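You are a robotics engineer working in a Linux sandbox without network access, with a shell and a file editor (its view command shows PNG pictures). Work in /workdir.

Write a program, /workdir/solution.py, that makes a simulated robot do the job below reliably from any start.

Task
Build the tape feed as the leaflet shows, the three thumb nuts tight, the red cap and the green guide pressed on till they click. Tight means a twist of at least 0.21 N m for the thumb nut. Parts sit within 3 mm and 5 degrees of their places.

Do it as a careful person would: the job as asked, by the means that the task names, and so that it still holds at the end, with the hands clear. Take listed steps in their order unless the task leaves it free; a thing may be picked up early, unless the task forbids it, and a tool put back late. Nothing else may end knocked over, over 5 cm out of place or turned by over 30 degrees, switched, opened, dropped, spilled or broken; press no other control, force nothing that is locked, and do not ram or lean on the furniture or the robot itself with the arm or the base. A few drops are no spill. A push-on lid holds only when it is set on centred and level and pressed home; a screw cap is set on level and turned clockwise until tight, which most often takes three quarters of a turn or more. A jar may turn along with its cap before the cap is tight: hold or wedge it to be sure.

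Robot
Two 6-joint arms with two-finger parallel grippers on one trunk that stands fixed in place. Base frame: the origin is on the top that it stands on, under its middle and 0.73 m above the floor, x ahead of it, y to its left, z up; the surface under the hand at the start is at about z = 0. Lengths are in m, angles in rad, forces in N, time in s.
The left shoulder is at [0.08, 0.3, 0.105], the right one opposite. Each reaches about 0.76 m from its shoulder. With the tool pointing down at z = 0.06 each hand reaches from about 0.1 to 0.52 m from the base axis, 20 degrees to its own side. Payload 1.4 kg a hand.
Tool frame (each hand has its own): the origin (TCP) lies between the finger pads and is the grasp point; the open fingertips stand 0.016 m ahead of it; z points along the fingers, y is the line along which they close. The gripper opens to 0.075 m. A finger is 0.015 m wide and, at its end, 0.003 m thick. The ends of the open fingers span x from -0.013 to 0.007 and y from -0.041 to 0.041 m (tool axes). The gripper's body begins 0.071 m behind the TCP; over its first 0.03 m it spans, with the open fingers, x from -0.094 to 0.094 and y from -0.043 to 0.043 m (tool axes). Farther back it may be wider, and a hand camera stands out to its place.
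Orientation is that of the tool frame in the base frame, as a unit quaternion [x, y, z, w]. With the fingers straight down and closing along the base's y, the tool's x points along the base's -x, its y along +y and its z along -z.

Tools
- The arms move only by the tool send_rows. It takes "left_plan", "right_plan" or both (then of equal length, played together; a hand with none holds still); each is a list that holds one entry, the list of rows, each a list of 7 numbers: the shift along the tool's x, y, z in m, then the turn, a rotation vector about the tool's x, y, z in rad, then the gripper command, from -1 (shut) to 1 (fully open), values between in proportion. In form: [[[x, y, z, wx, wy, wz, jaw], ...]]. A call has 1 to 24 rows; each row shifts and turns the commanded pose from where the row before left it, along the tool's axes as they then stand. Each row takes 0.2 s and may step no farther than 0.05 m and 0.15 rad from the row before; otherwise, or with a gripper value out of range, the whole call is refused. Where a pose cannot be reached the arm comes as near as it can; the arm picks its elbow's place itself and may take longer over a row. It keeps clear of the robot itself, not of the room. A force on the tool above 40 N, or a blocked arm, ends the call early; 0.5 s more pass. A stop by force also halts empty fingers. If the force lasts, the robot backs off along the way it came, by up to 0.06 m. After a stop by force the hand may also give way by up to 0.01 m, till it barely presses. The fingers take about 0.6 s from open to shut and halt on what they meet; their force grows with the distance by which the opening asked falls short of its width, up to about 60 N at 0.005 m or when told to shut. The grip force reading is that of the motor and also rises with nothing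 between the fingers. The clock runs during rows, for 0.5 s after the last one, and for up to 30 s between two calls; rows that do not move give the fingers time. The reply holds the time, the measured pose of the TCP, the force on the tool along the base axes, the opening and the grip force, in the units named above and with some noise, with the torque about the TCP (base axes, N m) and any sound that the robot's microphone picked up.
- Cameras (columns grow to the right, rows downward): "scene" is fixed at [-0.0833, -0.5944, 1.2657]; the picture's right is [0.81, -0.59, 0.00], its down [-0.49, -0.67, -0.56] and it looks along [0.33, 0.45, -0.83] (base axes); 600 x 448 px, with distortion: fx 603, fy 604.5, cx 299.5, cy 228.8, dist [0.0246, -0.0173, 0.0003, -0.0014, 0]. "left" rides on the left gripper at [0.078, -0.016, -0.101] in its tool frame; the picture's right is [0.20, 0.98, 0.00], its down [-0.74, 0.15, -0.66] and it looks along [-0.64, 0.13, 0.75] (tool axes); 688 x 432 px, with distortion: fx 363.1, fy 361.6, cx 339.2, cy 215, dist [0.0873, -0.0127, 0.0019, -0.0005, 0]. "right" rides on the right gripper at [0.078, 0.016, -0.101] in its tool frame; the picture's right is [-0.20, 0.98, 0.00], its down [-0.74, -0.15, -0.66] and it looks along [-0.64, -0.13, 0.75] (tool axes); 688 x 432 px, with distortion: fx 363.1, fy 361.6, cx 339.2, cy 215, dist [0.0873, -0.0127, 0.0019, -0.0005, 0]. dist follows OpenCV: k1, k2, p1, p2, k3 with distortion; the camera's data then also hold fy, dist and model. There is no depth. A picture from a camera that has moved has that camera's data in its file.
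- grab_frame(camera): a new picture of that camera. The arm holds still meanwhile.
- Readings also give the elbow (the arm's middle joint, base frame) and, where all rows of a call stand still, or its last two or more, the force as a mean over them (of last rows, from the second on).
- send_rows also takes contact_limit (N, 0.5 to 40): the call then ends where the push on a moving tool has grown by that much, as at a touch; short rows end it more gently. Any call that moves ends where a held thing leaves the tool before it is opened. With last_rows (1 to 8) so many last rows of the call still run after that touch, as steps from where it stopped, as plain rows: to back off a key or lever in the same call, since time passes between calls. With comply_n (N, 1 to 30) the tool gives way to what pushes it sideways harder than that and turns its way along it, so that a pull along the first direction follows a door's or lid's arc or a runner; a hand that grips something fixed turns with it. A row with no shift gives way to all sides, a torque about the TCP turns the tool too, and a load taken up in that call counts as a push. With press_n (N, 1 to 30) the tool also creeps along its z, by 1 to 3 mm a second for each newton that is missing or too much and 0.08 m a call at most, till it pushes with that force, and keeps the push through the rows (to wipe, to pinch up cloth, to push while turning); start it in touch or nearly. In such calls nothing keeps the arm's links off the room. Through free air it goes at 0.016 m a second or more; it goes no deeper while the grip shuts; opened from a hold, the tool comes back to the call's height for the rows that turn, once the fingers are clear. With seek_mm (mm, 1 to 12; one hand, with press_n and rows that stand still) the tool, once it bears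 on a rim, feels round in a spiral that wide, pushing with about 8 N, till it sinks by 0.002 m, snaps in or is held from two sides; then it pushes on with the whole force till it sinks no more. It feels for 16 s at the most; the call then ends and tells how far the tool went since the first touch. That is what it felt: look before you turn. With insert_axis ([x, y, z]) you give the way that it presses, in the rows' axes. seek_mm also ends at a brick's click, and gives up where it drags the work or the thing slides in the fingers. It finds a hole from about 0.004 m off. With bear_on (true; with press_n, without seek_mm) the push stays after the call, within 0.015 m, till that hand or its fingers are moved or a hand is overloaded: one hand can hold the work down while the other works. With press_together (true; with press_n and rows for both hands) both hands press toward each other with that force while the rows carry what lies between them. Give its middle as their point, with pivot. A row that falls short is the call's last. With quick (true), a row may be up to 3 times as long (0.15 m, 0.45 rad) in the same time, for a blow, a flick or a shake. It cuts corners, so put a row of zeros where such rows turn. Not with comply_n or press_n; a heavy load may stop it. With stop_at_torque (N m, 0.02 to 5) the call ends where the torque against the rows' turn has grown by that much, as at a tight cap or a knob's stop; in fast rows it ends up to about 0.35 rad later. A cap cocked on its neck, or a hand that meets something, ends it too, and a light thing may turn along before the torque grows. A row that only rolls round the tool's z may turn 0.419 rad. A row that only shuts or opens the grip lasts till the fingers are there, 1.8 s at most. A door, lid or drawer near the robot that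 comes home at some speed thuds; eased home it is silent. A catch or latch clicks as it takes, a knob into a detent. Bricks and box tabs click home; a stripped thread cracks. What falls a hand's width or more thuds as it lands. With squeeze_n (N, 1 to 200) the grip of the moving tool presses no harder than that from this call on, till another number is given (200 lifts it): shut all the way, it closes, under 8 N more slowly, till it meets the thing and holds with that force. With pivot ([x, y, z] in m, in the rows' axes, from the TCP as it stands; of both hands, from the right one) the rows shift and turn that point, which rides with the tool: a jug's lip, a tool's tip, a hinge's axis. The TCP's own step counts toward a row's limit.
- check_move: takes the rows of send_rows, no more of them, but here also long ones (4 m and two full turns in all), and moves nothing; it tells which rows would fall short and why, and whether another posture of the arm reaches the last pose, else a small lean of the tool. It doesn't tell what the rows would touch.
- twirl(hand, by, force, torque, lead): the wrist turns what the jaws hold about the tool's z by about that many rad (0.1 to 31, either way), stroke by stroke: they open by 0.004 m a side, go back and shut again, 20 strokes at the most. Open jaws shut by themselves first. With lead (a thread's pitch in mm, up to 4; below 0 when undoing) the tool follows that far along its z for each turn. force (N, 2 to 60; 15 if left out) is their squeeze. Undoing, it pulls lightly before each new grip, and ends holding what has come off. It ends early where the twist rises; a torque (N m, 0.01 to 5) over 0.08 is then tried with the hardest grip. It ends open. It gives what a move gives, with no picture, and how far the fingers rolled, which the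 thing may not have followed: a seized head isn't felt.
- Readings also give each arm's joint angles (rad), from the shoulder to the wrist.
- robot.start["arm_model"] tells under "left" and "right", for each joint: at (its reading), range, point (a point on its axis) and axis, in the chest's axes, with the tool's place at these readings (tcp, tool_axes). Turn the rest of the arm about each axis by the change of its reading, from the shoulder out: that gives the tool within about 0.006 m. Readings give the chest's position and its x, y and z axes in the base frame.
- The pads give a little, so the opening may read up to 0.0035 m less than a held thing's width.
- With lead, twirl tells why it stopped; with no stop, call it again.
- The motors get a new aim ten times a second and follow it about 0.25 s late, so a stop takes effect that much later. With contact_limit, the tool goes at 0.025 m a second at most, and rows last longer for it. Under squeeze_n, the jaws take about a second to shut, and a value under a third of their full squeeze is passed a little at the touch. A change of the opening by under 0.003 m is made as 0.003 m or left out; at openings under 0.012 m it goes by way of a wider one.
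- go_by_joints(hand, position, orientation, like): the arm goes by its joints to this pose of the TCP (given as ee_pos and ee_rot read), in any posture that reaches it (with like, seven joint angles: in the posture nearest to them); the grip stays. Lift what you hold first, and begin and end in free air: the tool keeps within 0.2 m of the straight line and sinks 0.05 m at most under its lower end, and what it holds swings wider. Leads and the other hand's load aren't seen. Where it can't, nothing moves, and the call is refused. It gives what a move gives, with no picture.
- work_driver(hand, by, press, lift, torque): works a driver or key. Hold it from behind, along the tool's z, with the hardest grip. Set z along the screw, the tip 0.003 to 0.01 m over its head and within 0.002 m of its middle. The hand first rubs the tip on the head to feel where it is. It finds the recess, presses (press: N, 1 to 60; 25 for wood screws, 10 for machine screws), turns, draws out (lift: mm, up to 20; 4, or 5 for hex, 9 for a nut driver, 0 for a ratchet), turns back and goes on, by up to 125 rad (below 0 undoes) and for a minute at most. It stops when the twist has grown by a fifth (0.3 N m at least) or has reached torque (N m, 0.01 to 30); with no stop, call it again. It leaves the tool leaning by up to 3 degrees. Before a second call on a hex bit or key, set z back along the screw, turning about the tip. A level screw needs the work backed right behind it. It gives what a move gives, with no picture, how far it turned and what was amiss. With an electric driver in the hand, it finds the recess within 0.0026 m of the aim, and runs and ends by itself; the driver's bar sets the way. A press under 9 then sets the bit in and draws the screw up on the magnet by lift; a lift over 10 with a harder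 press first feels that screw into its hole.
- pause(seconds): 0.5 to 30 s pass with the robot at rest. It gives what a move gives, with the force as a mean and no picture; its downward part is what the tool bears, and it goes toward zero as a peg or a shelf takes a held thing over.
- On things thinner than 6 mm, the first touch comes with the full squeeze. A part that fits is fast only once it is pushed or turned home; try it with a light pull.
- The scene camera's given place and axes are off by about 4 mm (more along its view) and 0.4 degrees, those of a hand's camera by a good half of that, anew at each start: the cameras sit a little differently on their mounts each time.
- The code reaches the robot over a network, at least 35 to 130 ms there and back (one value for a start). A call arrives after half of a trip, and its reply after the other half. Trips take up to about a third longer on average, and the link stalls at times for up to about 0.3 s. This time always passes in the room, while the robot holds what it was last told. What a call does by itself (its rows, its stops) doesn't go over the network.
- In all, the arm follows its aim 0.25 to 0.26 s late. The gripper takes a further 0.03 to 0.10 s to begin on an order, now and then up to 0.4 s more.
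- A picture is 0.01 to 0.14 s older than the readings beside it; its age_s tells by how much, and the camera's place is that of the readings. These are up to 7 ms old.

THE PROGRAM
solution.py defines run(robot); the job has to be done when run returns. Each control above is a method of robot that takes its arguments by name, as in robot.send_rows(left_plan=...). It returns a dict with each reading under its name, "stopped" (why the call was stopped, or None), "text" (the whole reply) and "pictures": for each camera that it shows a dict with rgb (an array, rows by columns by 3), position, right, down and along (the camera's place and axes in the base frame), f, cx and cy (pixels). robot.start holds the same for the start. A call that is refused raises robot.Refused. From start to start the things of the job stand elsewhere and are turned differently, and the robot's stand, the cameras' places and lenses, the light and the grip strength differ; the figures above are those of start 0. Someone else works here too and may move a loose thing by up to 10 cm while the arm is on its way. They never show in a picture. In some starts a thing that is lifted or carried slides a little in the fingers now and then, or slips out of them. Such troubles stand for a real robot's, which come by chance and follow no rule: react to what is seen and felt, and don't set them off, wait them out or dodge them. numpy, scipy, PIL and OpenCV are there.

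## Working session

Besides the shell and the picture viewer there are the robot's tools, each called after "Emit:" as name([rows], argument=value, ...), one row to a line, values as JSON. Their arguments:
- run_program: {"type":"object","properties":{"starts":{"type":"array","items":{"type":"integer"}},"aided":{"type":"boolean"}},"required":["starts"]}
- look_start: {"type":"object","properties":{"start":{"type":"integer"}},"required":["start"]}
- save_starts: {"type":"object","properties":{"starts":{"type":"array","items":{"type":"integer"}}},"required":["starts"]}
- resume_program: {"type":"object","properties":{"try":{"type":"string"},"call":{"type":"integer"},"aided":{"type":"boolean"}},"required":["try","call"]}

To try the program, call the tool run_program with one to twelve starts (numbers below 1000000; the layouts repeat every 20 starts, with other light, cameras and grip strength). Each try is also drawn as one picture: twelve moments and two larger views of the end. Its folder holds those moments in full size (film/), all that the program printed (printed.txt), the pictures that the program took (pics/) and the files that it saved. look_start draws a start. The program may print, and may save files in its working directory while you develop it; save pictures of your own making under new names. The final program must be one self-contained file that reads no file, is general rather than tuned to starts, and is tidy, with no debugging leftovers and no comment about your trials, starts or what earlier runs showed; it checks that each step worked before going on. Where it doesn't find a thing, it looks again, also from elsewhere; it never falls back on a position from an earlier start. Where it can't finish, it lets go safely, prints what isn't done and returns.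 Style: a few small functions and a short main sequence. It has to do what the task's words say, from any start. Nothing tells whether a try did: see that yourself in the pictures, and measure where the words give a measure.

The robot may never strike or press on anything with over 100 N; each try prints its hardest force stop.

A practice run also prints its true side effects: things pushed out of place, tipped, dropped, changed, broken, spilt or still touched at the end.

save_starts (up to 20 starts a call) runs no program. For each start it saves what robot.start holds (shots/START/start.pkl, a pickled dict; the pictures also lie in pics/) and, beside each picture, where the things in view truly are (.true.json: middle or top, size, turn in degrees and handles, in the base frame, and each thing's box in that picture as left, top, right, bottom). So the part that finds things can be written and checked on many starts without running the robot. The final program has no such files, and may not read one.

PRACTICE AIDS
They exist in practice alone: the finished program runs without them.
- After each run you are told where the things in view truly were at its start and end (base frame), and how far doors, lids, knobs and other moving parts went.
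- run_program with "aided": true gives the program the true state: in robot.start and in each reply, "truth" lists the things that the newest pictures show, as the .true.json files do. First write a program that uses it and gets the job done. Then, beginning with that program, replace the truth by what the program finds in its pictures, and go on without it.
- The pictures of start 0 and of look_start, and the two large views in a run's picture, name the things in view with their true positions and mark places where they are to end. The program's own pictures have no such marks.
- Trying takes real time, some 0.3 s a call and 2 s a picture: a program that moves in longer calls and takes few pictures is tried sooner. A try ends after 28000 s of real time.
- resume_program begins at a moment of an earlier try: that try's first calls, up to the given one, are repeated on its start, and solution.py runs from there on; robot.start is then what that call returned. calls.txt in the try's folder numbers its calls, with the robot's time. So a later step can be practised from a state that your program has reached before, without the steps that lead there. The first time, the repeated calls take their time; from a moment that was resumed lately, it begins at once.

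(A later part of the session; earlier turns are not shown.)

Emit:
run_program(starts=[182,183,185,186,187,188,189,190,191,194,197,198], aided=true)

```text
start 182: the program ran to its end; ended at 1211 s after 553 calls; force stops 2, the hardest at 40 N; side effects: none; picture: runs/033_start182/film.png
truly, at the start (base frame, m): brake ring middle [0.451, 0.261, 0.014], turned -147.0 degrees; reel platter middle [0.258, 0.384, 0.019], turned -96.0 degrees; small tape reel middle [0.434, 0.548, 0.019], turned 127.0 degrees; reel cover middle [0.435, 0.37, 0.024], turned 149.0 degrees; brass spacer middle [0.475, 0.098, 0.014], turned 171.0 degrees; guide roller middle [0.301, -0.32, 0.022], turned -114.0 degrees; brass spacer middle [0.512, 0.051, 0.014], turned -16.0 degrees; rubber roller middle [0.323, -0.13, 0.022], turned -15.0 degrees; brass spacer middle [0.502, 0.172, 0.014], turned 61.0 degrees; guide roller middle [0.259, -0.13, 0.022], turned -17.0 degrees; pillar sleeve middle [0.351, -0.202, 0.028], turned 162.0 degrees; pillar sleeve middle [0.369, -0.166, 0.028], turned 53.0 degrees; roller bridge middle [0.42, -0.22, 0.029], turned -90.0 degrees; thumb nut middle [0.443, -0.013, 0.016], turned -144.0 degrees; thumb nut middle [0.439, -0.11, 0.016], turned 142.0 degrees; thumb nut middle [0.262, 0.541, 0.016], turned 75.0 degrees
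truly, at the end (base frame, m): reel platter middle [0.335, 0.203, 0.04], turned -66.0 degrees; reel cover middle [0.335, 0.203, 0.055], turned 119.0 degrees; guide roller middle [0.346, 0.013, 0.045], turned 51.0 degrees; brass spacer middle [0.324, 0.048, 0.026], turned -31.0 degrees; rubber roller middle [0.324, 0.047, 0.045], turned -16.0 degrees; pillar sleeve middle [0.335, -0.022, 0.04], turned -151.0 degrees; pillar sleeve middle [0.335, 0.117, 0.04], turned 23.0 degrees; roller bridge middle [0.336, 0.048, 0.063], turned -90.0 degrees; thumb nut middle [0.335, 0.117, 0.074], turned -175.0 degrees; thumb nut middle [0.335, -0.023, 0.074], turned -21.0 degrees; thumb nut middle [0.335, 0.203, 0.077], turned -172.0 degrees; oil cap middle [0.324, 0.047, 0.075], turned 157.0 degrees; tape guide middle [0.335, -0.057, 0.041], turned -89.0 degrees
Trying anew: the spacer does not lie as expected.
Trying anew: stopped in row 4 (left hand): the force on the tool passed its limit at 40 N (the readings are from after the stop); the commanded pose is now the measured one.
Trying anew: stopped in row 5 (right hand): the force on the tool passed its limit at 40 N (the readings are from after the stop); the commanded pose is now the measured one.
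The tape feed is built.

start 183: the program ran to its end; ended at 1180 s after 553 calls; force stops 0; side effects: none; picture: runs/033_start183/film.png
truly, at the start (base frame, m): brake ring middle [0.443, 0.318, 0.014], turned 149.0 degrees; reel platter middle [0.211, 0.456, 0.019], turned -69.0 degrees; small tape reel middle [0.19, 0.665, 0.016], turned -177.0 degrees; reel cover middle [0.415, 0.465, 0.024], turned -90.0 degrees; brass spacer middle [0.375, 0.101, 0.014], turned 9.0 degrees; guide roller middle [0.318, -0.19, 0.022], turned -90.0 degrees; brass spacer middle [0.442, 0.215, 0.014], turned -63.0 degrees; rubber roller middle [0.204, -0.096, 0.022], turned -175.0 degrees; brass spacer middle [0.461, 0.069, 0.014], turned -117.0 degrees; guide roller middle [0.285, -0.115, 0.022], turned -90.0 degrees; roller bridge middle [0.37, -0.12, 0.029], turned -90.0 degrees; thumb nut middle [0.391, 0.052, 0.016], turned -84.0 degrees; thumb nut middle [0.208, 0.567, 0.016], turned -135.0 degrees; oil cap middle [0.487, -0.083, 0.008], turned -87.0 degrees; tape guide middle [0.206, -0.259, 0.018], turned -177.0 degrees; tape feed board middle [0.338, 0.195, 0.014], turned -90.0 degrees
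truly, at the end (base frame, m): reel platter middle [0.285, 0.303, 0.04], turned -129.0 degrees; small tape reel middle [0.286, 0.303, 0.043], turned 132.0 degrees; reel cover middle [0.285, 0.304, 0.055], turned -120.0 degrees; guide roller middle [0.296, 0.112, 0.045], turned -44.0 degrees; brass spacer middle [0.274, 0.147, 0.026], turned -30.0 degrees; rubber roller middle [0.274, 0.147, 0.045], turned -145.0 degrees; guide roller middle [0.296, 0.182, 0.045], turned -106.0 degrees; pillar sleeve middle [0.285, 0.217, 0.04], turned 40.0 degrees; pillar sleeve middle [0.284, 0.077, 0.04], turned -24.0 degrees; roller bridge middle [0.285, 0.146, 0.063], turned -90.0 degrees; thumb nut middle [0.285, 0.217, 0.074], turned -90.0 degrees; thumb nut middle [0.285, 0.077, 0.074], turned -117.0 degrees; thumb nut middle [0.285, 0.303, 0.077], turned 122.0 degrees; oil cap middle [0.274, 0.147, 0.075], turned 17.0 degrees; tape feed base middle [0.285, 0.195, 0.044], turned -90.0 degrees; tape feed board middle [0.338, 0.195, 0.014], turned -90.0 degrees
Trying anew: stopped in row 5 (left hand): the held thing left the tool; the commanded pose is now the measured one.
Trying anew: the spacer is not in the fingers.
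Trying anew: the red cap does not lie as expected.
Trying anew: the red cap does not lie as expected.
The tape feed is built.

start 185: the program ran to its end; ended at 1279 s after 591 calls; force stops 0; side effects: none; picture: runs/033_start185/film.png
truly, at the start (base frame, m): brake ring middle [0.434, 0.206, 0.014], turned -164.0 degrees; reel platter middle [0.27, 0.365, 0.019], turned -90.0 degrees; small tape reel middle [0.386, 0.526, 0.019], turned 172.0 degrees; reel cover middle [0.415, 0.365, 0.024], turned -90.0 degrees; brass spacer middle [0.384, 0.157, 0.014], turned -55.0 degrees; guide roller middle [0.173, -0.294, 0.014], turned 86.0 degrees; brass spacer middle [0.441, 0.117, 0.014], turned -5.0 degrees; rubber roller middle [0.22, -0.163, 0.022], turned 128.0 degrees; brass spacer middle [0.403, 0.286, 0.014], turned -156.0 degrees; guide roller middle [0.211, -0.106, 0.022], turned -96.0 degrees; pillar sleeve middle [0.303, -0.181, 0.028], turned -91.0 degrees; pillar sleeve middle [0.44, -0.137, 0.034], turned -20.0 degrees; roller bridge middle [0.37, -0.22, 0.029], turned -90.0 degrees; thumb nut middle [0.445, -0.01, 0.016], turned 29.0 degrees; thumb nut middle [0.389, -0.093, 0.016], turned -57.0 degrees; oil cap middle [0.449, -0.373, 0.017], turned 115.0 degrees
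truly, at the end (base frame, m): reel platter middle [0.286, 0.203, 0.04], turned -76.0 degrees; small tape reel middle [0.286, 0.203, 0.043], turned 167.0 degrees; reel cover middle [0.286, 0.203, 0.055], turned -104.0 degrees; rubber roller middle [0.274, 0.048, 0.045], turned 99.0 degrees; pillar sleeve middle [0.285, 0.117, 0.04], turned -62.0 degrees; pillar sleeve middle [0.285, -0.022, 0.04], turned -6.0 degrees; roller bridge middle [0.285, 0.048, 0.063], turned -90.0 degrees; thumb nut middle [0.285, 0.117, 0.074], turned -163.0 degrees; thumb nut middle [0.285, -0.023, 0.074], turned 127.0 degrees; thumb nut middle [0.285, 0.203, 0.077], turned -167.0 degrees; oil cap middle [0.274, 0.047, 0.075], turned 101.0 degrees; tape guide middle [0.285, -0.057, 0.041], turned -89.0 degrees
The tape feed is built.

start 186: the program ran to its end; ended at 1218 s after 553 calls; force stops 0; side effects: none; picture: runs/033_start186/film.png
truly, at the start (base frame, m): brake ring middle [0.465, 0.309, 0.014], turned 170.0 degrees; reel platter middle [0.32, 0.415, 0.019], turned -90.0 degrees; small tape reel middle [0.443, 0.561, 0.019], turned 30.0 degrees; reel cover middle [0.465, 0.415, 0.024], turned -90.0 degrees; brass spacer middle [0.492, 0.182, 0.014], turned 65.0 degrees; guide roller middle [0.416, -0.298, 0.022], turned -84.0 degrees; brass spacer middle [0.443, 0.154, 0.014], turned 180.0 degrees; rubber roller middle [0.335, -0.095, 0.022], turned -90.0 degrees; brass spacer middle [0.467, 0.069, 0.014], turned -90.0 degrees; guide roller middle [0.277, -0.085, 0.022], turned -125.0 degrees; pillar sleeve middle [0.485, -0.179, 0.034], turned 59.0 degrees; pillar sleeve middle [0.374, -0.156, 0.028], turned 57.0 degrees; roller bridge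 middle [0.42, -0.17, 0.029], turned -90.0 degrees; thumb nut middle [0.483, 0.135, 0.016], turned -1.0 degrees; thumb nut middle [0.385, -0.067, 0.016], turned 150.0 degrees; thumb nut middle [0.244, 0.555, 0.012], turned 120.0 degrees
truly, at the end (base frame, m): reel platter middle [0.334, 0.253, 0.04], turned -161.0 degrees; small tape reel middle [0.335, 0.253, 0.043], turned 65.0 degrees; reel cover middle [0.335, 0.253, 0.055], turned -14.0 degrees; rubber roller middle [0.324, 0.097, 0.045], turned -46.0 degrees; pillar sleeve middle [0.335, 0.168, 0.04], turned 162.0 degrees; roller bridge middle [0.335, 0.096, 0.063], turned -90.0 degrees; thumb nut middle [0.335, 0.253, 0.077], turned -45.0 degrees; thumb nut middle [0.335, 0.027, 0.074], turned -16.0 degrees
Trying anew: stopped in row 5 (left hand): the held thing left the tool; the commanded pose is now the measured one.
Trying anew: the platter is not in the fingers.
Trying anew: stopped in row 5 (left hand): the held thing left the tool; the commanded pose is now the measured one.
Trying anew: the reel is not in the fingers.
The tape feed is built.

start 187: the program ran to its end; ended at 1220 s after 571 calls; force stops 0; side effects: none; picture: runs/033_start187/film.png
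truly, at the start (base frame, m): brake ring middle [0.504, 0.275, 0.014], turned 178.0 degrees; reel platter middle [0.334, 0.401, 0.019], turned 89.0 degrees; small tape reel middle [0.32, 0.625, 0.017], turned -10.0 degrees; reel cover middle [0.465, 0.415, 0.024], turned -90.0 degrees; brass spacer middle [0.498, 0.054, 0.014], turned -131.0 degrees; guide roller middle [0.304, -0.227, 0.022], turned -11.0 degrees; brass spacer middle [0.434, 0.207, 0.014], turned 0.0 degrees; rubber roller middle [0.262, -0.162, 0.022], turned -180.0 degrees; brass spacer middle [0.446, 0.173, 0.014], turned -162.0 degrees; guide roller middle [0.256, -0.097, 0.022], turned 52.0 degrees; pillar sleeve middle [0.235, 0.054, 0.019], turned 157.0 degrees; pillar sleeve middle [0.322, -0.179, 0.028], turned 36.0 degrees; roller bridge middle [0.42, -0.17, 0.029], turned -90.0 degrees; thumb nut middle [0.441, -0.011, 0.016], turned 79.0 degrees; thumb nut middle [0.508, 0.131, 0.016], turned 176.0 degrees; thumb nut middle [0.336, 0.526, 0.016], turned 117.0 degrees
truly, at the end (base frame, m): reel platter middle [0.335, 0.253, 0.04], turned 57.0 degrees; small tape reel middle [0.335, 0.254, 0.043], turned -175.0 degrees; reel cover middle [0.335, 0.253, 0.055], turned -106.0 degrees; guide roller middle [0.346, 0.063, 0.045], turned 3.0 degrees; rubber roller middle [0.324, 0.097, 0.045], turned -150.0 degrees; brass spacer middle [0.325, 0.097, 0.026], turned 169.0 degrees; guide roller middle [0.346, 0.133, 0.045], turned 81.0 degrees; pillar sleeve middle [0.335, 0.167, 0.04], turned 171.0 degrees; roller bridge middle [0.335, 0.097, 0.063], turned -90.0 degrees; thumb nut middle [0.335, 0.168, 0.074], turned 156.0 degrees; thumb nut middle [0.335, 0.028, 0.074], turned -75.0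 degrees; thumb nut middle [0.335, 0.254, 0.077], turned 20.0 degrees; oil cap middle [0.324, 0.098, 0.077], turned -161.0 degrees
The tape feed is built.

start 188: the program ran to its end; ended at 1170 s after 547 calls; force stops 0; side effects: none; picture: runs/033_start188/film.png
truly, at the start (base frame, m): brake ring middle [0.43, 0.237, 0.014], turned 50.0 degrees; reel platter middle [0.27, 0.365, 0.019], turned -90.0 degrees; small tape reel middle [0.251, 0.567, 0.018], turned 90.0 degrees; reel cover middle [0.417, 0.377, 0.024], turned 83.0 degrees; brass spacer middle [0.456, 0.124, 0.014], turned -13.0 degrees; guide roller middle [0.228, -0.298, 0.022], turned 123.0 degrees; brass spacer middle [0.395, -0.069, 0.014], turned -165.0 degrees; rubber roller middle [0.24, -0.18, 0.022], turned -10.0 degrees; brass spacer middle [0.46, 0.169, 0.014], turned 135.0 degrees; guide roller middle [0.311, -0.161, 0.022], turned 93.0 degrees; pillar sleeve middle [0.452, -0.137, 0.034], turned 23.0 degrees; pillar sleeve middle [0.186, 0.003, 0.019], turned 141.0 degrees; roller bridge middle [0.37, -0.22, 0.029], turned -90.0 degrees; thumb nut middle [0.39, 0.034, 0.016], turned 12.0 degrees; thumb nut middle [0.315, -0.118, 0.016], turned -176.0 degrees; thumb nut middle [0.208, 0.482, 0.016], turned -169.0 degrees
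truly, at the end (base frame, m): reel platter middle [0.285, 0.203, 0.04], turned -150.0 degrees; small tape reel middle [0.285, 0.203, 0.043], turned 58.0 degrees; reel cover middle [0.285, 0.203, 0.055], turned 82.0 degrees; rubber roller middle [0.274, 0.047, 0.045], turned 5.0 degrees; pillar sleeve middle [0.284, -0.023, 0.04], turned 70.0 degrees; pillar sleeve middle [0.285, 0.117, 0.04], turned 171.0 degrees; roller bridge middle [0.285, 0.048, 0.063], turned -90.0 degrees; thumb nut middle [0.285, 0.117, 0.074], turned -1.0 degrees; thumb nut middle [0.285, -0.023, 0.074], turned 6.0 degrees; thumb nut middle [0.285, 0.203, 0.077], turned 90.0 degrees; oil cap middle [0.274, 0.047, 0.075], turned 46.0 degrees; tape guide middle [0.285, -0.057, 0.041], turned -89.0 degrees
The tape feed is built.

start 189: the program ran to its end; ended at 1234 s after 561 calls; force stops 0; side effects: none; picture: runs/033_start189/film.png
truly, at the start (base frame, m): brake ring middle [0.415, 0.225, 0.014], turned -90.0 degrees; reel platter middle [0.27, 0.365, 0.019], turned -90.0 degrees; small tape reel middle [0.401, 0.501, 0.019], turned -98.0 degrees; reel cover middle [0.415, 0.365, 0.024], turned -90.0 degrees; brass spacer middle [0.433, 0.069, 0.014], turned 26.0 degrees; guide roller middle [0.171, -0.332, 0.014], turned 81.0 degrees; brass spacer middle [0.384, 0.075, 0.014], turned -127.0 degrees; rubber roller middle [0.285, -0.145, 0.022], turned -90.0 degrees; brass spacer middle [0.425, 0.02, 0.014], turned -146.0 degrees; guide roller middle [0.285, -0.215, 0.022], turned -90.0 degrees; pillar sleeve middle [0.456, -0.13, 0.034], turned -174.0 degrees; pillar sleeve middle [0.235, -0.143, 0.028], turned -114.0 degrees; roller bridge middle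 [0.37, -0.22, 0.029], turned -90.0 degrees; thumb nut middle [0.43, -0.026, 0.016], turned -177.0 degrees; thumb nut middle [0.399, -0.113, 0.016], turned 99.0 degrees; thumb nut middle [0.189, 0.538, 0.009], turned 146.0 degrees
truly, at the end (base frame, m): reel platter middle [0.285, 0.204, 0.04], turned -130.0 degrees; small tape reel middle [0.284, 0.203, 0.043], turned -170.0 degrees; reel cover middle [0.285, 0.203, 0.055], turned -135.0 degrees; rubber roller middle [0.273, 0.047, 0.045], turned -76.0 degrees; roller bridge middle [0.284, 0.047, 0.063], turned -90.0 degrees; thumb nut middle [0.285, -0.023, 0.074], turned 13.0 degrees; thumb nut middle [0.285, 0.117, 0.074], turned -22.0 degrees; thumb nut middle [0.285, 0.203, 0.077], turned -8.0 degrees; oil cap middle [0.274, 0.047, 0.075], turned -2.0 degrees; tape guide middle [0.285, -0.057, 0.041], turned -90.0 degrees
Trying anew: the spacer does not lie as expected.
The tape feed is built.

start 190: the program ran to its end; ended at 1226 s after 575 calls; force stops 0; side effects: none; picture: runs/033_start190/film.png
truly, at the start (base frame, m): brake ring middle [0.493, 0.321, 0.014], turned -158.0 degrees; reel platter middle [0.301, 0.424, 0.019], turned 11.0 degrees; small tape reel middle [0.448, 0.625, 0.017], turned -105.0 degrees; reel cover middle [0.502, 0.442, 0.024], turned 57.0 degrees; brass spacer middle [0.441, 0.103, 0.014], turned -47.0 degrees; guide roller middle [0.331, -0.339, 0.018], turned 88.0 degrees; brass spacer middle [0.505, 0.174, 0.014], turned 5.0 degrees; rubber roller middle [0.239, -0.148, 0.018], turned -111.0 degrees; brass spacer middle [0.494, 0.109, 0.014], turned -89.0 degrees; guide roller middle [0.335, -0.165, 0.022], turned -90.0 degrees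; pillar sleeve middle [0.325, -0.127, 0.028], turned 101.0 degrees; pillar sleeve middle [0.288, -0.141, 0.028], turned -81.0 degrees; roller bridge middle [0.42, -0.17, 0.029], turned -90.0 degrees; thumb nut middle [0.441, 0.021, 0.016], turned 85.0 degrees; thumb nut middle [0.497, -0.038, 0.016], turned -38.0 degrees; thumb nut middle [0.28, 0.622, 0.012], turned 88.0 degrees
truly, at the end (base frame, m): reel platter middle [0.334, 0.253, 0.04], turned -5.0 degrees; small tape reel middle [0.334, 0.253, 0.043], turned 87.0 degrees; reel cover middle [0.334, 0.253, 0.055], turned 26.0 degrees; brass spacer middle [0.345, 0.133, 0.026], turned -109.0 degrees; guide roller middle [0.346, 0.132, 0.045], turned -121.0 degrees; brass spacer middle [0.324, 0.097, 0.026], turned -11.0 degrees; rubber roller middle [0.324, 0.097, 0.045], turned -22.0 degrees; pillar sleeve middle [0.334, 0.027, 0.04], turned 145.0 degrees; pillar sleeve middle [0.335, 0.167, 0.04], turned -22.0 degrees; roller bridge middle [0.335, 0.097, 0.063], turned -90.0 degrees; thumb nut middle [0.335, 0.253, 0.077], turned 58.0 degrees; thumb nut middle [0.335, 0.167, 0.074], turned 81.0 degrees; thumb nut middle [0.335, 0.027, 0.074], turned -17.0 degrees; oil cap middle [0.324, 0.097, 0.075], turned 179.0 degrees
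The tape feed is built.

start 191: the program ran to its end; ended at 1237 s after 580 calls; force stops 0; side effects: none; picture: runs/033_start191/film.png
truly, at the start (base frame, m): brake ring middle [0.432, 0.258, 0.014], turned -89.0 degrees; reel platter middle [0.248, 0.405, 0.018], turned 77.0 degrees; small tape reel middle [0.409, 0.598, 0.019], turned -139.0 degrees; reel cover middle [0.465, 0.415, 0.024], turned -90.0 degrees; brass spacer middle [0.434, 0.098, 0.014], turned 73.0 degrees; guide roller middle [0.405, -0.309, 0.022], turned 5.0 degrees; brass spacer middle [0.504, 0.201, 0.014], turned 68.0 degrees; rubber roller middle [0.348, -0.077, 0.022], turned -37.0 degrees; brass spacer middle [0.401, -0.057, 0.014], turned 141.0 degrees; guide roller middle [0.279, -0.081, 0.022], turned 145.0 degrees; pillar sleeve middle [0.485, -0.091, 0.034], turned -136.0 degrees; pillar sleeve middle [0.28, -0.186, 0.028], turned 50.0 degrees; roller bridge middle [0.42, -0.17, 0.029], turned -90.0 degrees; thumb nut middle [0.445, 0.031, 0.016], turned -172.0 degrees; thumb nut middle [0.497, 0.006, 0.016], turned -13.0 degrees; oil cap middle [0.284, -0.278, 0.017], turned -83.0 degrees
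truly, at the end (base frame, m): roller bridge middle [0.335, 0.097, 0.063], turned -90.0 degrees; thumb nut middle [0.335, 0.027, 0.074], turned 8.0 degrees; tape guide middle [0.335, -0.007, 0.041], turned -90.0 degrees; tape feed base middle [0.335, 0.145, 0.044], turned -90.0 degrees
Trying anew: the spacer is not in the fingers.
The tape feed is built.

start 194: the program ran to its end; ended at 1203 s after 539 calls; force stops 0; side effects: none; picture: runs/033_start194/film.png
truly, at the start (base frame, m): brake ring middle [0.387, 0.242, 0.014], turned 112.0 degrees; reel platter middle [0.27, 0.465, 0.019], turned -90.0 degrees; small tape reel middle [0.338, 0.631, 0.019], turned -171.0 degrees; reel cover middle [0.415, 0.465, 0.024], turned -90.0 degrees; brass spacer middle [0.376, 0.126, 0.014], turned -122.0 degrees; guide roller middle [0.357, -0.268, 0.022], turned 102.0 degrees; brass spacer middle [0.461, 0.148, 0.014], turned -118.0 degrees; rubber roller middle [0.285, -0.045, 0.022], turned -90.0 degrees; brass spacer middle [0.389, 0.178, 0.014], turned -179.0 degrees; guide roller middle [0.268, -0.125, 0.022], turned -162.0 degrees; pillar sleeve middle [0.242, -0.002, 0.028], turned 133.0 degrees; pillar sleeve middle [0.236, -0.072, 0.028], turned 143.0 degrees; roller bridge middle [0.37, -0.12, 0.029], turned -90.0 degrees; thumb nut middle [0.45, 0.069, 0.016], turned 139.0 degrees; oil cap middle [0.411, -0.31, 0.009], turned 36.0 degrees; tape guide middle [0.298, -0.291, 0.012], turned -130.0 degrees
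truly, at the end (base frame, m): reel platter middle [0.285, 0.302, 0.04], turned -90.0 degrees; small tape reel middle [0.285, 0.303, 0.043], turned -173.0 degrees; reel cover middle [0.285, 0.303, 0.055], turned -77.0 degrees; guide roller middle [0.296, 0.112, 0.045], turned -123.0 degrees; rubber roller middle [0.274, 0.147, 0.045], turned 16.0 degrees; pillar sleeve middle [0.285, 0.217, 0.04], turned 141.0 degrees; pillar sleeve middle [0.285, 0.077, 0.04], turned 143.0 degrees; roller bridge middle [0.285, 0.146, 0.063], turned -90.0 degrees; thumb nut middle [0.285, 0.217, 0.074], turned -42.0 degrees; thumb nut middle [0.285, 0.077, 0.074], turned -43.0 degrees; thumb nut middle [0.285, 0.303, 0.077], turned -170.0 degrees; oil cap middle [0.274, 0.147, 0.075], turned -151.0 degrees; tape guide middle [0.285, 0.043, 0.041], turned -90.0 degrees; tape feed base middle [0.285, 0.195, 0.044], turned -90.0 degrees; tape feed board middle [0.338, 0.195, 0.014], turned -90.0 degrees
The tape feed is built.

start 197: the program ran to its end; ended at 1168 s after 546 calls; force stops 0; side effects: none; picture: runs/033_start197/film.png
truly, at the start (base frame, m): brake ring middle [0.46, 0.264, 0.014], turned -136.0 degrees; reel platter middle [0.264, 0.418, 0.019], turned -40.0 degrees; small tape reel middle [0.468, 0.51, 0.019], turned -97.0 degrees; reel cover middle [0.465, 0.365, 0.024], turned -90.0 degrees; brass spacer middle [0.452, 0.136, 0.014], turned -36.0 degrees; guide roller middle [0.361, -0.27, 0.022], turned 56.0 degrees; brass spacer middle [0.509, 0.135, 0.014], turned 14.0 degrees; rubber roller middle [0.289, -0.141, 0.022], turned -17.0 degrees; brass spacer middle [0.489, 0.022, 0.014], turned 5.0 degrees; guide roller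 middle [0.351, -0.182, 0.022], turned 99.0 degrees; pillar sleeve middle [0.477, -0.13, 0.034], turned -12.0 degrees; pillar sleeve middle [0.235, -0.133, 0.019], turned -22.0 degrees; roller bridge middle [0.42, -0.22, 0.029], turned -90.0 degrees; thumb nut middle [0.369, -0.125, 0.016], turned -179.0 degrees; thumb nut middle [0.436, 0.03, 0.016], turned 111.0 degrees; thumb nut middle [0.379, 0.509, 0.016], turned 131.0 degrees
truly, at the end (base frame, m): reel platter middle [0.335, 0.203, 0.04], turned -70.0 degrees; small tape reel middle [0.335, 0.203, 0.043], turned -155.0 degrees; reel cover middle [0.335, 0.203, 0.055], turned -118.0 degrees; rubber roller middle [0.324, 0.047, 0.045], turned 13.0 degrees; pillar sleeve middle [0.335, 0.117, 0.04], turned 20.0 degrees; pillar sleeve middle [0.335, -0.022, 0.04], turned 52.0 degrees; roller bridge middle [0.336, 0.047, 0.063], turned -90.0 degrees; thumb nut middle [0.335, -0.023, 0.074], turned -55.0 degrees; thumb nut middle [0.335, 0.117, 0.074], turned -83.0 degrees; thumb nut middle [0.335, 0.203, 0.077], turned 18.0 degrees; oil cap middle [0.324, 0.047, 0.075], turned -126.0 degrees; tape guide middle [0.335, -0.057, 0.041], turned -89.0 degrees
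Trying anew: the spacer does not lie as expected.
Trying anew: the bridge does not lie as expected.
The tape feed is built.

start 198: the program ran to its end; ended at 1358 s after 603 calls; force stops 0; side effects: none; picture: runs/033_start198/film.png
truly, at the start (base frame, m): brake ring middle [0.493, 0.367, 0.014], turned 149.0 degrees; reel platter middle [0.237, 0.526, 0.017], turned -156.0 degrees; small tape reel middle [0.438, 0.646, 0.019], turned -86.0 degrees; reel cover middle [0.465, 0.465, 0.024], turned -90.0 degrees; brass spacer middle [0.429, 0.172, 0.014], turned 10.0 degrees; guide roller middle [0.438, -0.261, 0.022], turned -96.0 degrees; brass spacer middle [0.486, 0.024, 0.014], turned -137.0 degrees; rubber roller middle [0.234, 0.091, 0.017], turned -47.0 degrees; brass spacer middle [0.435, 0.356, 0.014], turned 168.0 degrees; guide roller middle [0.335, -0.115, 0.022], turned -90.0 degrees; pillar sleeve middle [0.495, -0.132, 0.034], turned -143.0 degrees; pillar sleeve middle [0.278, -0.133, 0.028], turned 180.0 degrees; roller bridge middle [0.42, -0.12, 0.029], turned -90.0 degrees; thumb nut middle [0.444, 0.274, 0.016], turned 180.0 degrees; thumb nut middle [0.499, 0.148, 0.016], turned 55.0 degrees; thumb nut middle [0.283, 0.65, 0.016], turned -4.0 degrees
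truly, at the end (base frame, m): reel platter middle [0.335, 0.303, 0.04], turned 98.0 degrees; small tape reel middle [0.334, 0.303, 0.043], turned -165.0 degrees; reel cover middle [0.335, 0.303, 0.055], turned -106.0 degrees; rubber roller middle [0.324, 0.148, 0.045], turned 179.0 degrees; roller bridge middle [0.335, 0.147, 0.063], turned -90.0 degrees; thumb nut middle [0.335, 0.218, 0.074], turned -29.0 degrees; thumb nut middle [0.335, 0.078, 0.074], turned -143.0 degrees; thumb nut middle [0.335, 0.304, 0.077], turned -103.0 degrees; oil cap middle [0.324, 0.148, 0.075], turned -118.0 degrees; tape guide middle [0.335, 0.044, 0.041], turned -90.0 degrees; tape feed base middle [0.335, 0.196, 0.044], turned -90.0 degrees; tape feed board middle [0.388, 0.195, 0.014], turned -90.0 degrees
Trying anew: the guide roller does not lie as expected.
Trying anew: the green guide does not go on.
The tape feed is built.
```

```bash
cd /workdir; ls; cat runs/033_start187/log.txt | tail -80
```

```text
dev
pics
runs
shots
solution.py
start0
tmp
     in hand [0.  0.1 0.5] [-0.1  1.8 -0. ] sup 0.83 est-true [ 0.6  1.4 -0.7] tilt 1/0
     settle x2 [ 0.5  0.4 -1.2] bias [ 0.4 -1.2 -1.1 -0.  -1.8  0.1]
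  #397 lower to 3.0 [-0.1  0.4  3.2] F [-0.1, 0.1, 1.4] w 27.5
  #400 thread True
  #428 tight True [0.01, 0.01, 0.01, 0.01, 0.0, 0.06, 0.01, 0.04, 0.05, 0.04, 0.08, 0.04, 0.01, 0.0, 0.05, 0.04, 0.08, 0.19, 0.49]
  #431 align [ 0.6  0.  -0.1 -0.8  0.3  0.7] sup 0.74 len 3993
  #431 seat [0.2 0.  0.2] lean 1.8 sup 0.85 est-true [0.2 0.  0.2] tilt 2/0
#432 t890 wall1120 thumb nut cost 3.4 left at [175. -12.] yaw -76 lean 15 lift 0.0 op 45 sl 0.27 | at [-130.  -80.] yaw -0 lean 15 lift 0.0 op 36 sl 0.71 SPARE 
  #435 align [-0.1  0.6 -0.7 -0.6 -2.   0.2] sup 0.54 len 530
  close: moved [-1.3 -1.4 -0.1] score 0.88 lift 0.0 op 45 est-true [0.3 1.  0. ] tilt 0/0
     settle x1 [0.5 1.  0.7] bias [ 1.   1.8 -2.3  1.9 -0.1  1. ]
  #438 gripped: w 27.4 hold-nominal [ 0.3 -1.1  0.9]
  #442 align [ 0.1 -0.1 -0.4 -0.7 -1.3  0.5] sup 0.53 len 1984
     in hand [-1.7  0.1  1.3] [ 0.1  1.3 -0.1] sup 0.81 est-true [0.8 0.5 0.1] tilt 1/1
     settle x2 [-0.2  0.6 -1.2] bias [ 0.8  0.2 -4.3 -1.5  1.7  0.4]
  #445 lower to 0.0 [ 0.4 -1.   0.6] F [-0.7, 0.5, -0.5] w 27.4
#447 t921 wall1147 thumb nut cost 0.3 left at [-130.  -80.] yaw -0 lean 0 lift 0.0 op 45 sl 0.56 | at [   0. -118.] yaw 60 lean 0 lift 0.0 op 36 sl 0.20  
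  #450 align [-0.3  0.4 -0.5 -1.9 -0.9 -0.3] sup 0.65 len 2462
  close: moved [ 1.  -1.4  0. ] score 0.86 lift 0.0 op 45 est-true [0.  0.6 0. ] tilt 0/0
     settle x1 [-0.3 -0.5  1.6] bias [-1.   2.7  0.5 -0.7 -0.2  0.4]
  #453 gripped: w 27.4 hold-nominal [-0.1  0.   0.5]
  #457 align [-0.2 -0.1  0.1  0.4 -0.7 -1.1] sup 0.81 len 1979
     in hand [-0.6  0.1  0.5] [0.  2.3 0. ] sup 0.86 est-true [ 0.7  1.  -0.8] tilt 2/0
     settle x3 [ 0.9  0.6 -1.5] bias [ 1.5  0.4 -3.2 -0.5 -1.8 -2.7]
  #461 lower to 3.0 [-0.6 -0.2  3.8] F [0.6, -0.2, 1.4] w 27.4
  #464 thread True
  #491 tight True [0.07, 0.03, 0.07, 0.02, 0.03, 0.02, 0.0, 0.05, 0.05, 0.01, 0.02, 0.02, 0.05, 0.04, 0.02, 0.07, 0.28, 0.42]
  #494 align [-0.3  0.9  0.4 -2.   0.  -1.2] sup 0.71 len 1068
  #494 seat [ 0.6  0.5 -0.8] lean 1.5 sup 0.93 est-true [ 0.6  0.5 -0.8] tilt 2/0
#495 t1049 wall1339 green guide cost 8.2 right at [ 160. -452.] yaw -26 lean 8 lift 0.0 op 42 sl 0.34 | at [ -50. -280.] yaw -70 lean 8 lift 0.0 op 33 sl 0.26 SPARE 
  #501 align [-0.4 -1.1 -0.8  1.  -1.8 -0.5] sup 0.88 len 96
  close: moved [-0.1  0.5  0.3] score 0.81 lift 0.0 op 42 true?
     settle x2 [-0.3 -0.4 -0.6] bias [-0.3 -3.9 -0.3  0.7 -2.   2.3]
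  #506 gripped: w 24.7 hold-nominal [-0. -3. -1.]
  #510 align [-0.  -0.2 -0.6 -1.6 -2.8 -0.6] sup 0.81 len 124
     in hand [-0.2  0.1  1.2] [0.3 2.6 0.6] sup 0.78 true?
     settle x1 [-0.7 -0.5 -0.2] bias [ 0.1 -0.1 -0.2 -1.   0.2 -1.2]
  #512 lower to 0.0 [-0.  -0.3 -0.3] F [-0.4, -0.2, -0.5] w 24.7
#514 t1094 wall1371 green guide cost 2.4 right at [ -50. -280.] yaw -70 lean 38 lift 0.0 op 42 sl 0.62 | at [   0. -152.] yaw 90 lean 52 lift 0.0 op 33 sl 0.76  
  #517 align [ 0.1 -0.2  0.   0.3  0.1  0.2] sup 1.00 len 32
  close: moved [-1.3  0.2 -0.1] score 0.78 lift 0.2 op 42 true?
     settle x2 [-1.6 -0.4  0.2] bias [-2.7 -1.2 -1.6 -1.6  1.  -0.5]
  #521 gripped: w 24.7 hold-nominal [-0.  -1.9  0.1]
  #526 align [ 0.3  1.1  0.2 -0.6  1.2  0.6] sup 0.58 len 1730
     in hand [ 1.3 -0.   1.3] [0.1 1.2 0.2] sup 0.60 true?
     settle x3 [ 0.  -0.1 -0.5] bias [-0.9 -1.2  3.5 -3.4  1.6  0.7]
     settle x2 [-1.2 -1.  -1.4] bias [-1.1 -1.2 -3.1  0.   0.7  0.6]
  #532 SPIRAL True [-0.4  1.  -7. ]
  #533 align [-0.5  0.5 -0.2 -1.6 -1.3  1. ] sup 0.61 len 1639
     in hand [1.5 0.  1. ] [0.2 0.1 0.2] sup 0.59 true?
   #534 send_rows {'heard': 'snap'}
  #535 press (28, 12) {} None [ 0.4 -0.7 -2.6] F [-1.7, 0.1, 2.4]
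  #538 align [-0.1  0.1  0.  -0.  -0.2 -0.1] sup 0.65 len 1737
  #538 seat [0.2 0.1 0.5] lean 1.8 sup 0.75 true?
#539 t1145 wall1428 red cap cost 2.9 right at [-131. -461.] yaw 10 lean 30 lift 0.7 op 32 sl 0.25 | at [-11. -48.] yaw 90 lean 60 lift 0.8 op 23 sl 0.83  
  #542 align [ 0.3 -0.8  0.1  0.4  0.6  1. ] sup 0.71 len 140
  close: moved [0.2 0.5 0.1] score 1.02 lift 0.6 op 32 true?
     settle x1 [-0.3  1.4 -1. ] bias [ 1.7 -4.7  1.  -0.9 -1.6  2. ]
  #545 gripped: w 14.8 hold-nominal [-0.  -2.2  1.6]
  #549 align [-0.3  0.7  0.   0.3  2.2  0.1] sup 0.67 len 2044
     in hand [ 0.2 -0.  -0.2] [ 0.1 -2.  -0.1] sup 0.54 true?
     settle x2 [ 0.2 -0.1  0.3] bias [-1.4  0.5  0.5  0.9 -0.4  1.2]
  #552 lower to 1.8 [0.6 1.3 4.9] F [-1.4, -0.7, 0.7] w 14.8
  #553 SPIRAL True [ 1.1  0.8 -6.5]
  #554 align [ 0.1 -0.6 -0.1  0.9 -0.  -1. ] sup 0.49 len 2425
     in hand [-0.4 -0.  -0.3] [ 0.1 -2.4 -0.1] sup 0.76 true?
  #556 press (28, 12) {} None [-0.6  1.5 -2.4] F [-0.7, -1.9, 1.0]
   #558 go_by_joints {'heard': 'snap'}
  #558 press (28, 24) {} None [ 1.3  0.2 -2.1] F [0.2, 0.2, 2.8]
   #559 send_rows {'heard': 'pop'}
  #561 align [0.6 0.3 0.3 0.9 1.5 0.5] sup 0.44 len 881
  #561 seat NONE
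  #562 PEER [-11. -48.  75.] 10
  #565 align [-0.3  1.1 -0.3 -2.5 -2.3 -0. ] sup 0.72 len 3707
  #565 seat [-0.   0.2  2.6] lean 0.6 sup 1.00 true?
  #565 PEER [-11. -48.  75.] 30
  #568 align [-0.1 -0.1  0.   0.3 -0.1  0.8] sup 0.70 len 3605
  #568 seat [ 0.2 -0.   2.3] lean 0.2 sup 1.00 true?
The tape feed is built.
cpu 103 wall 1567
```

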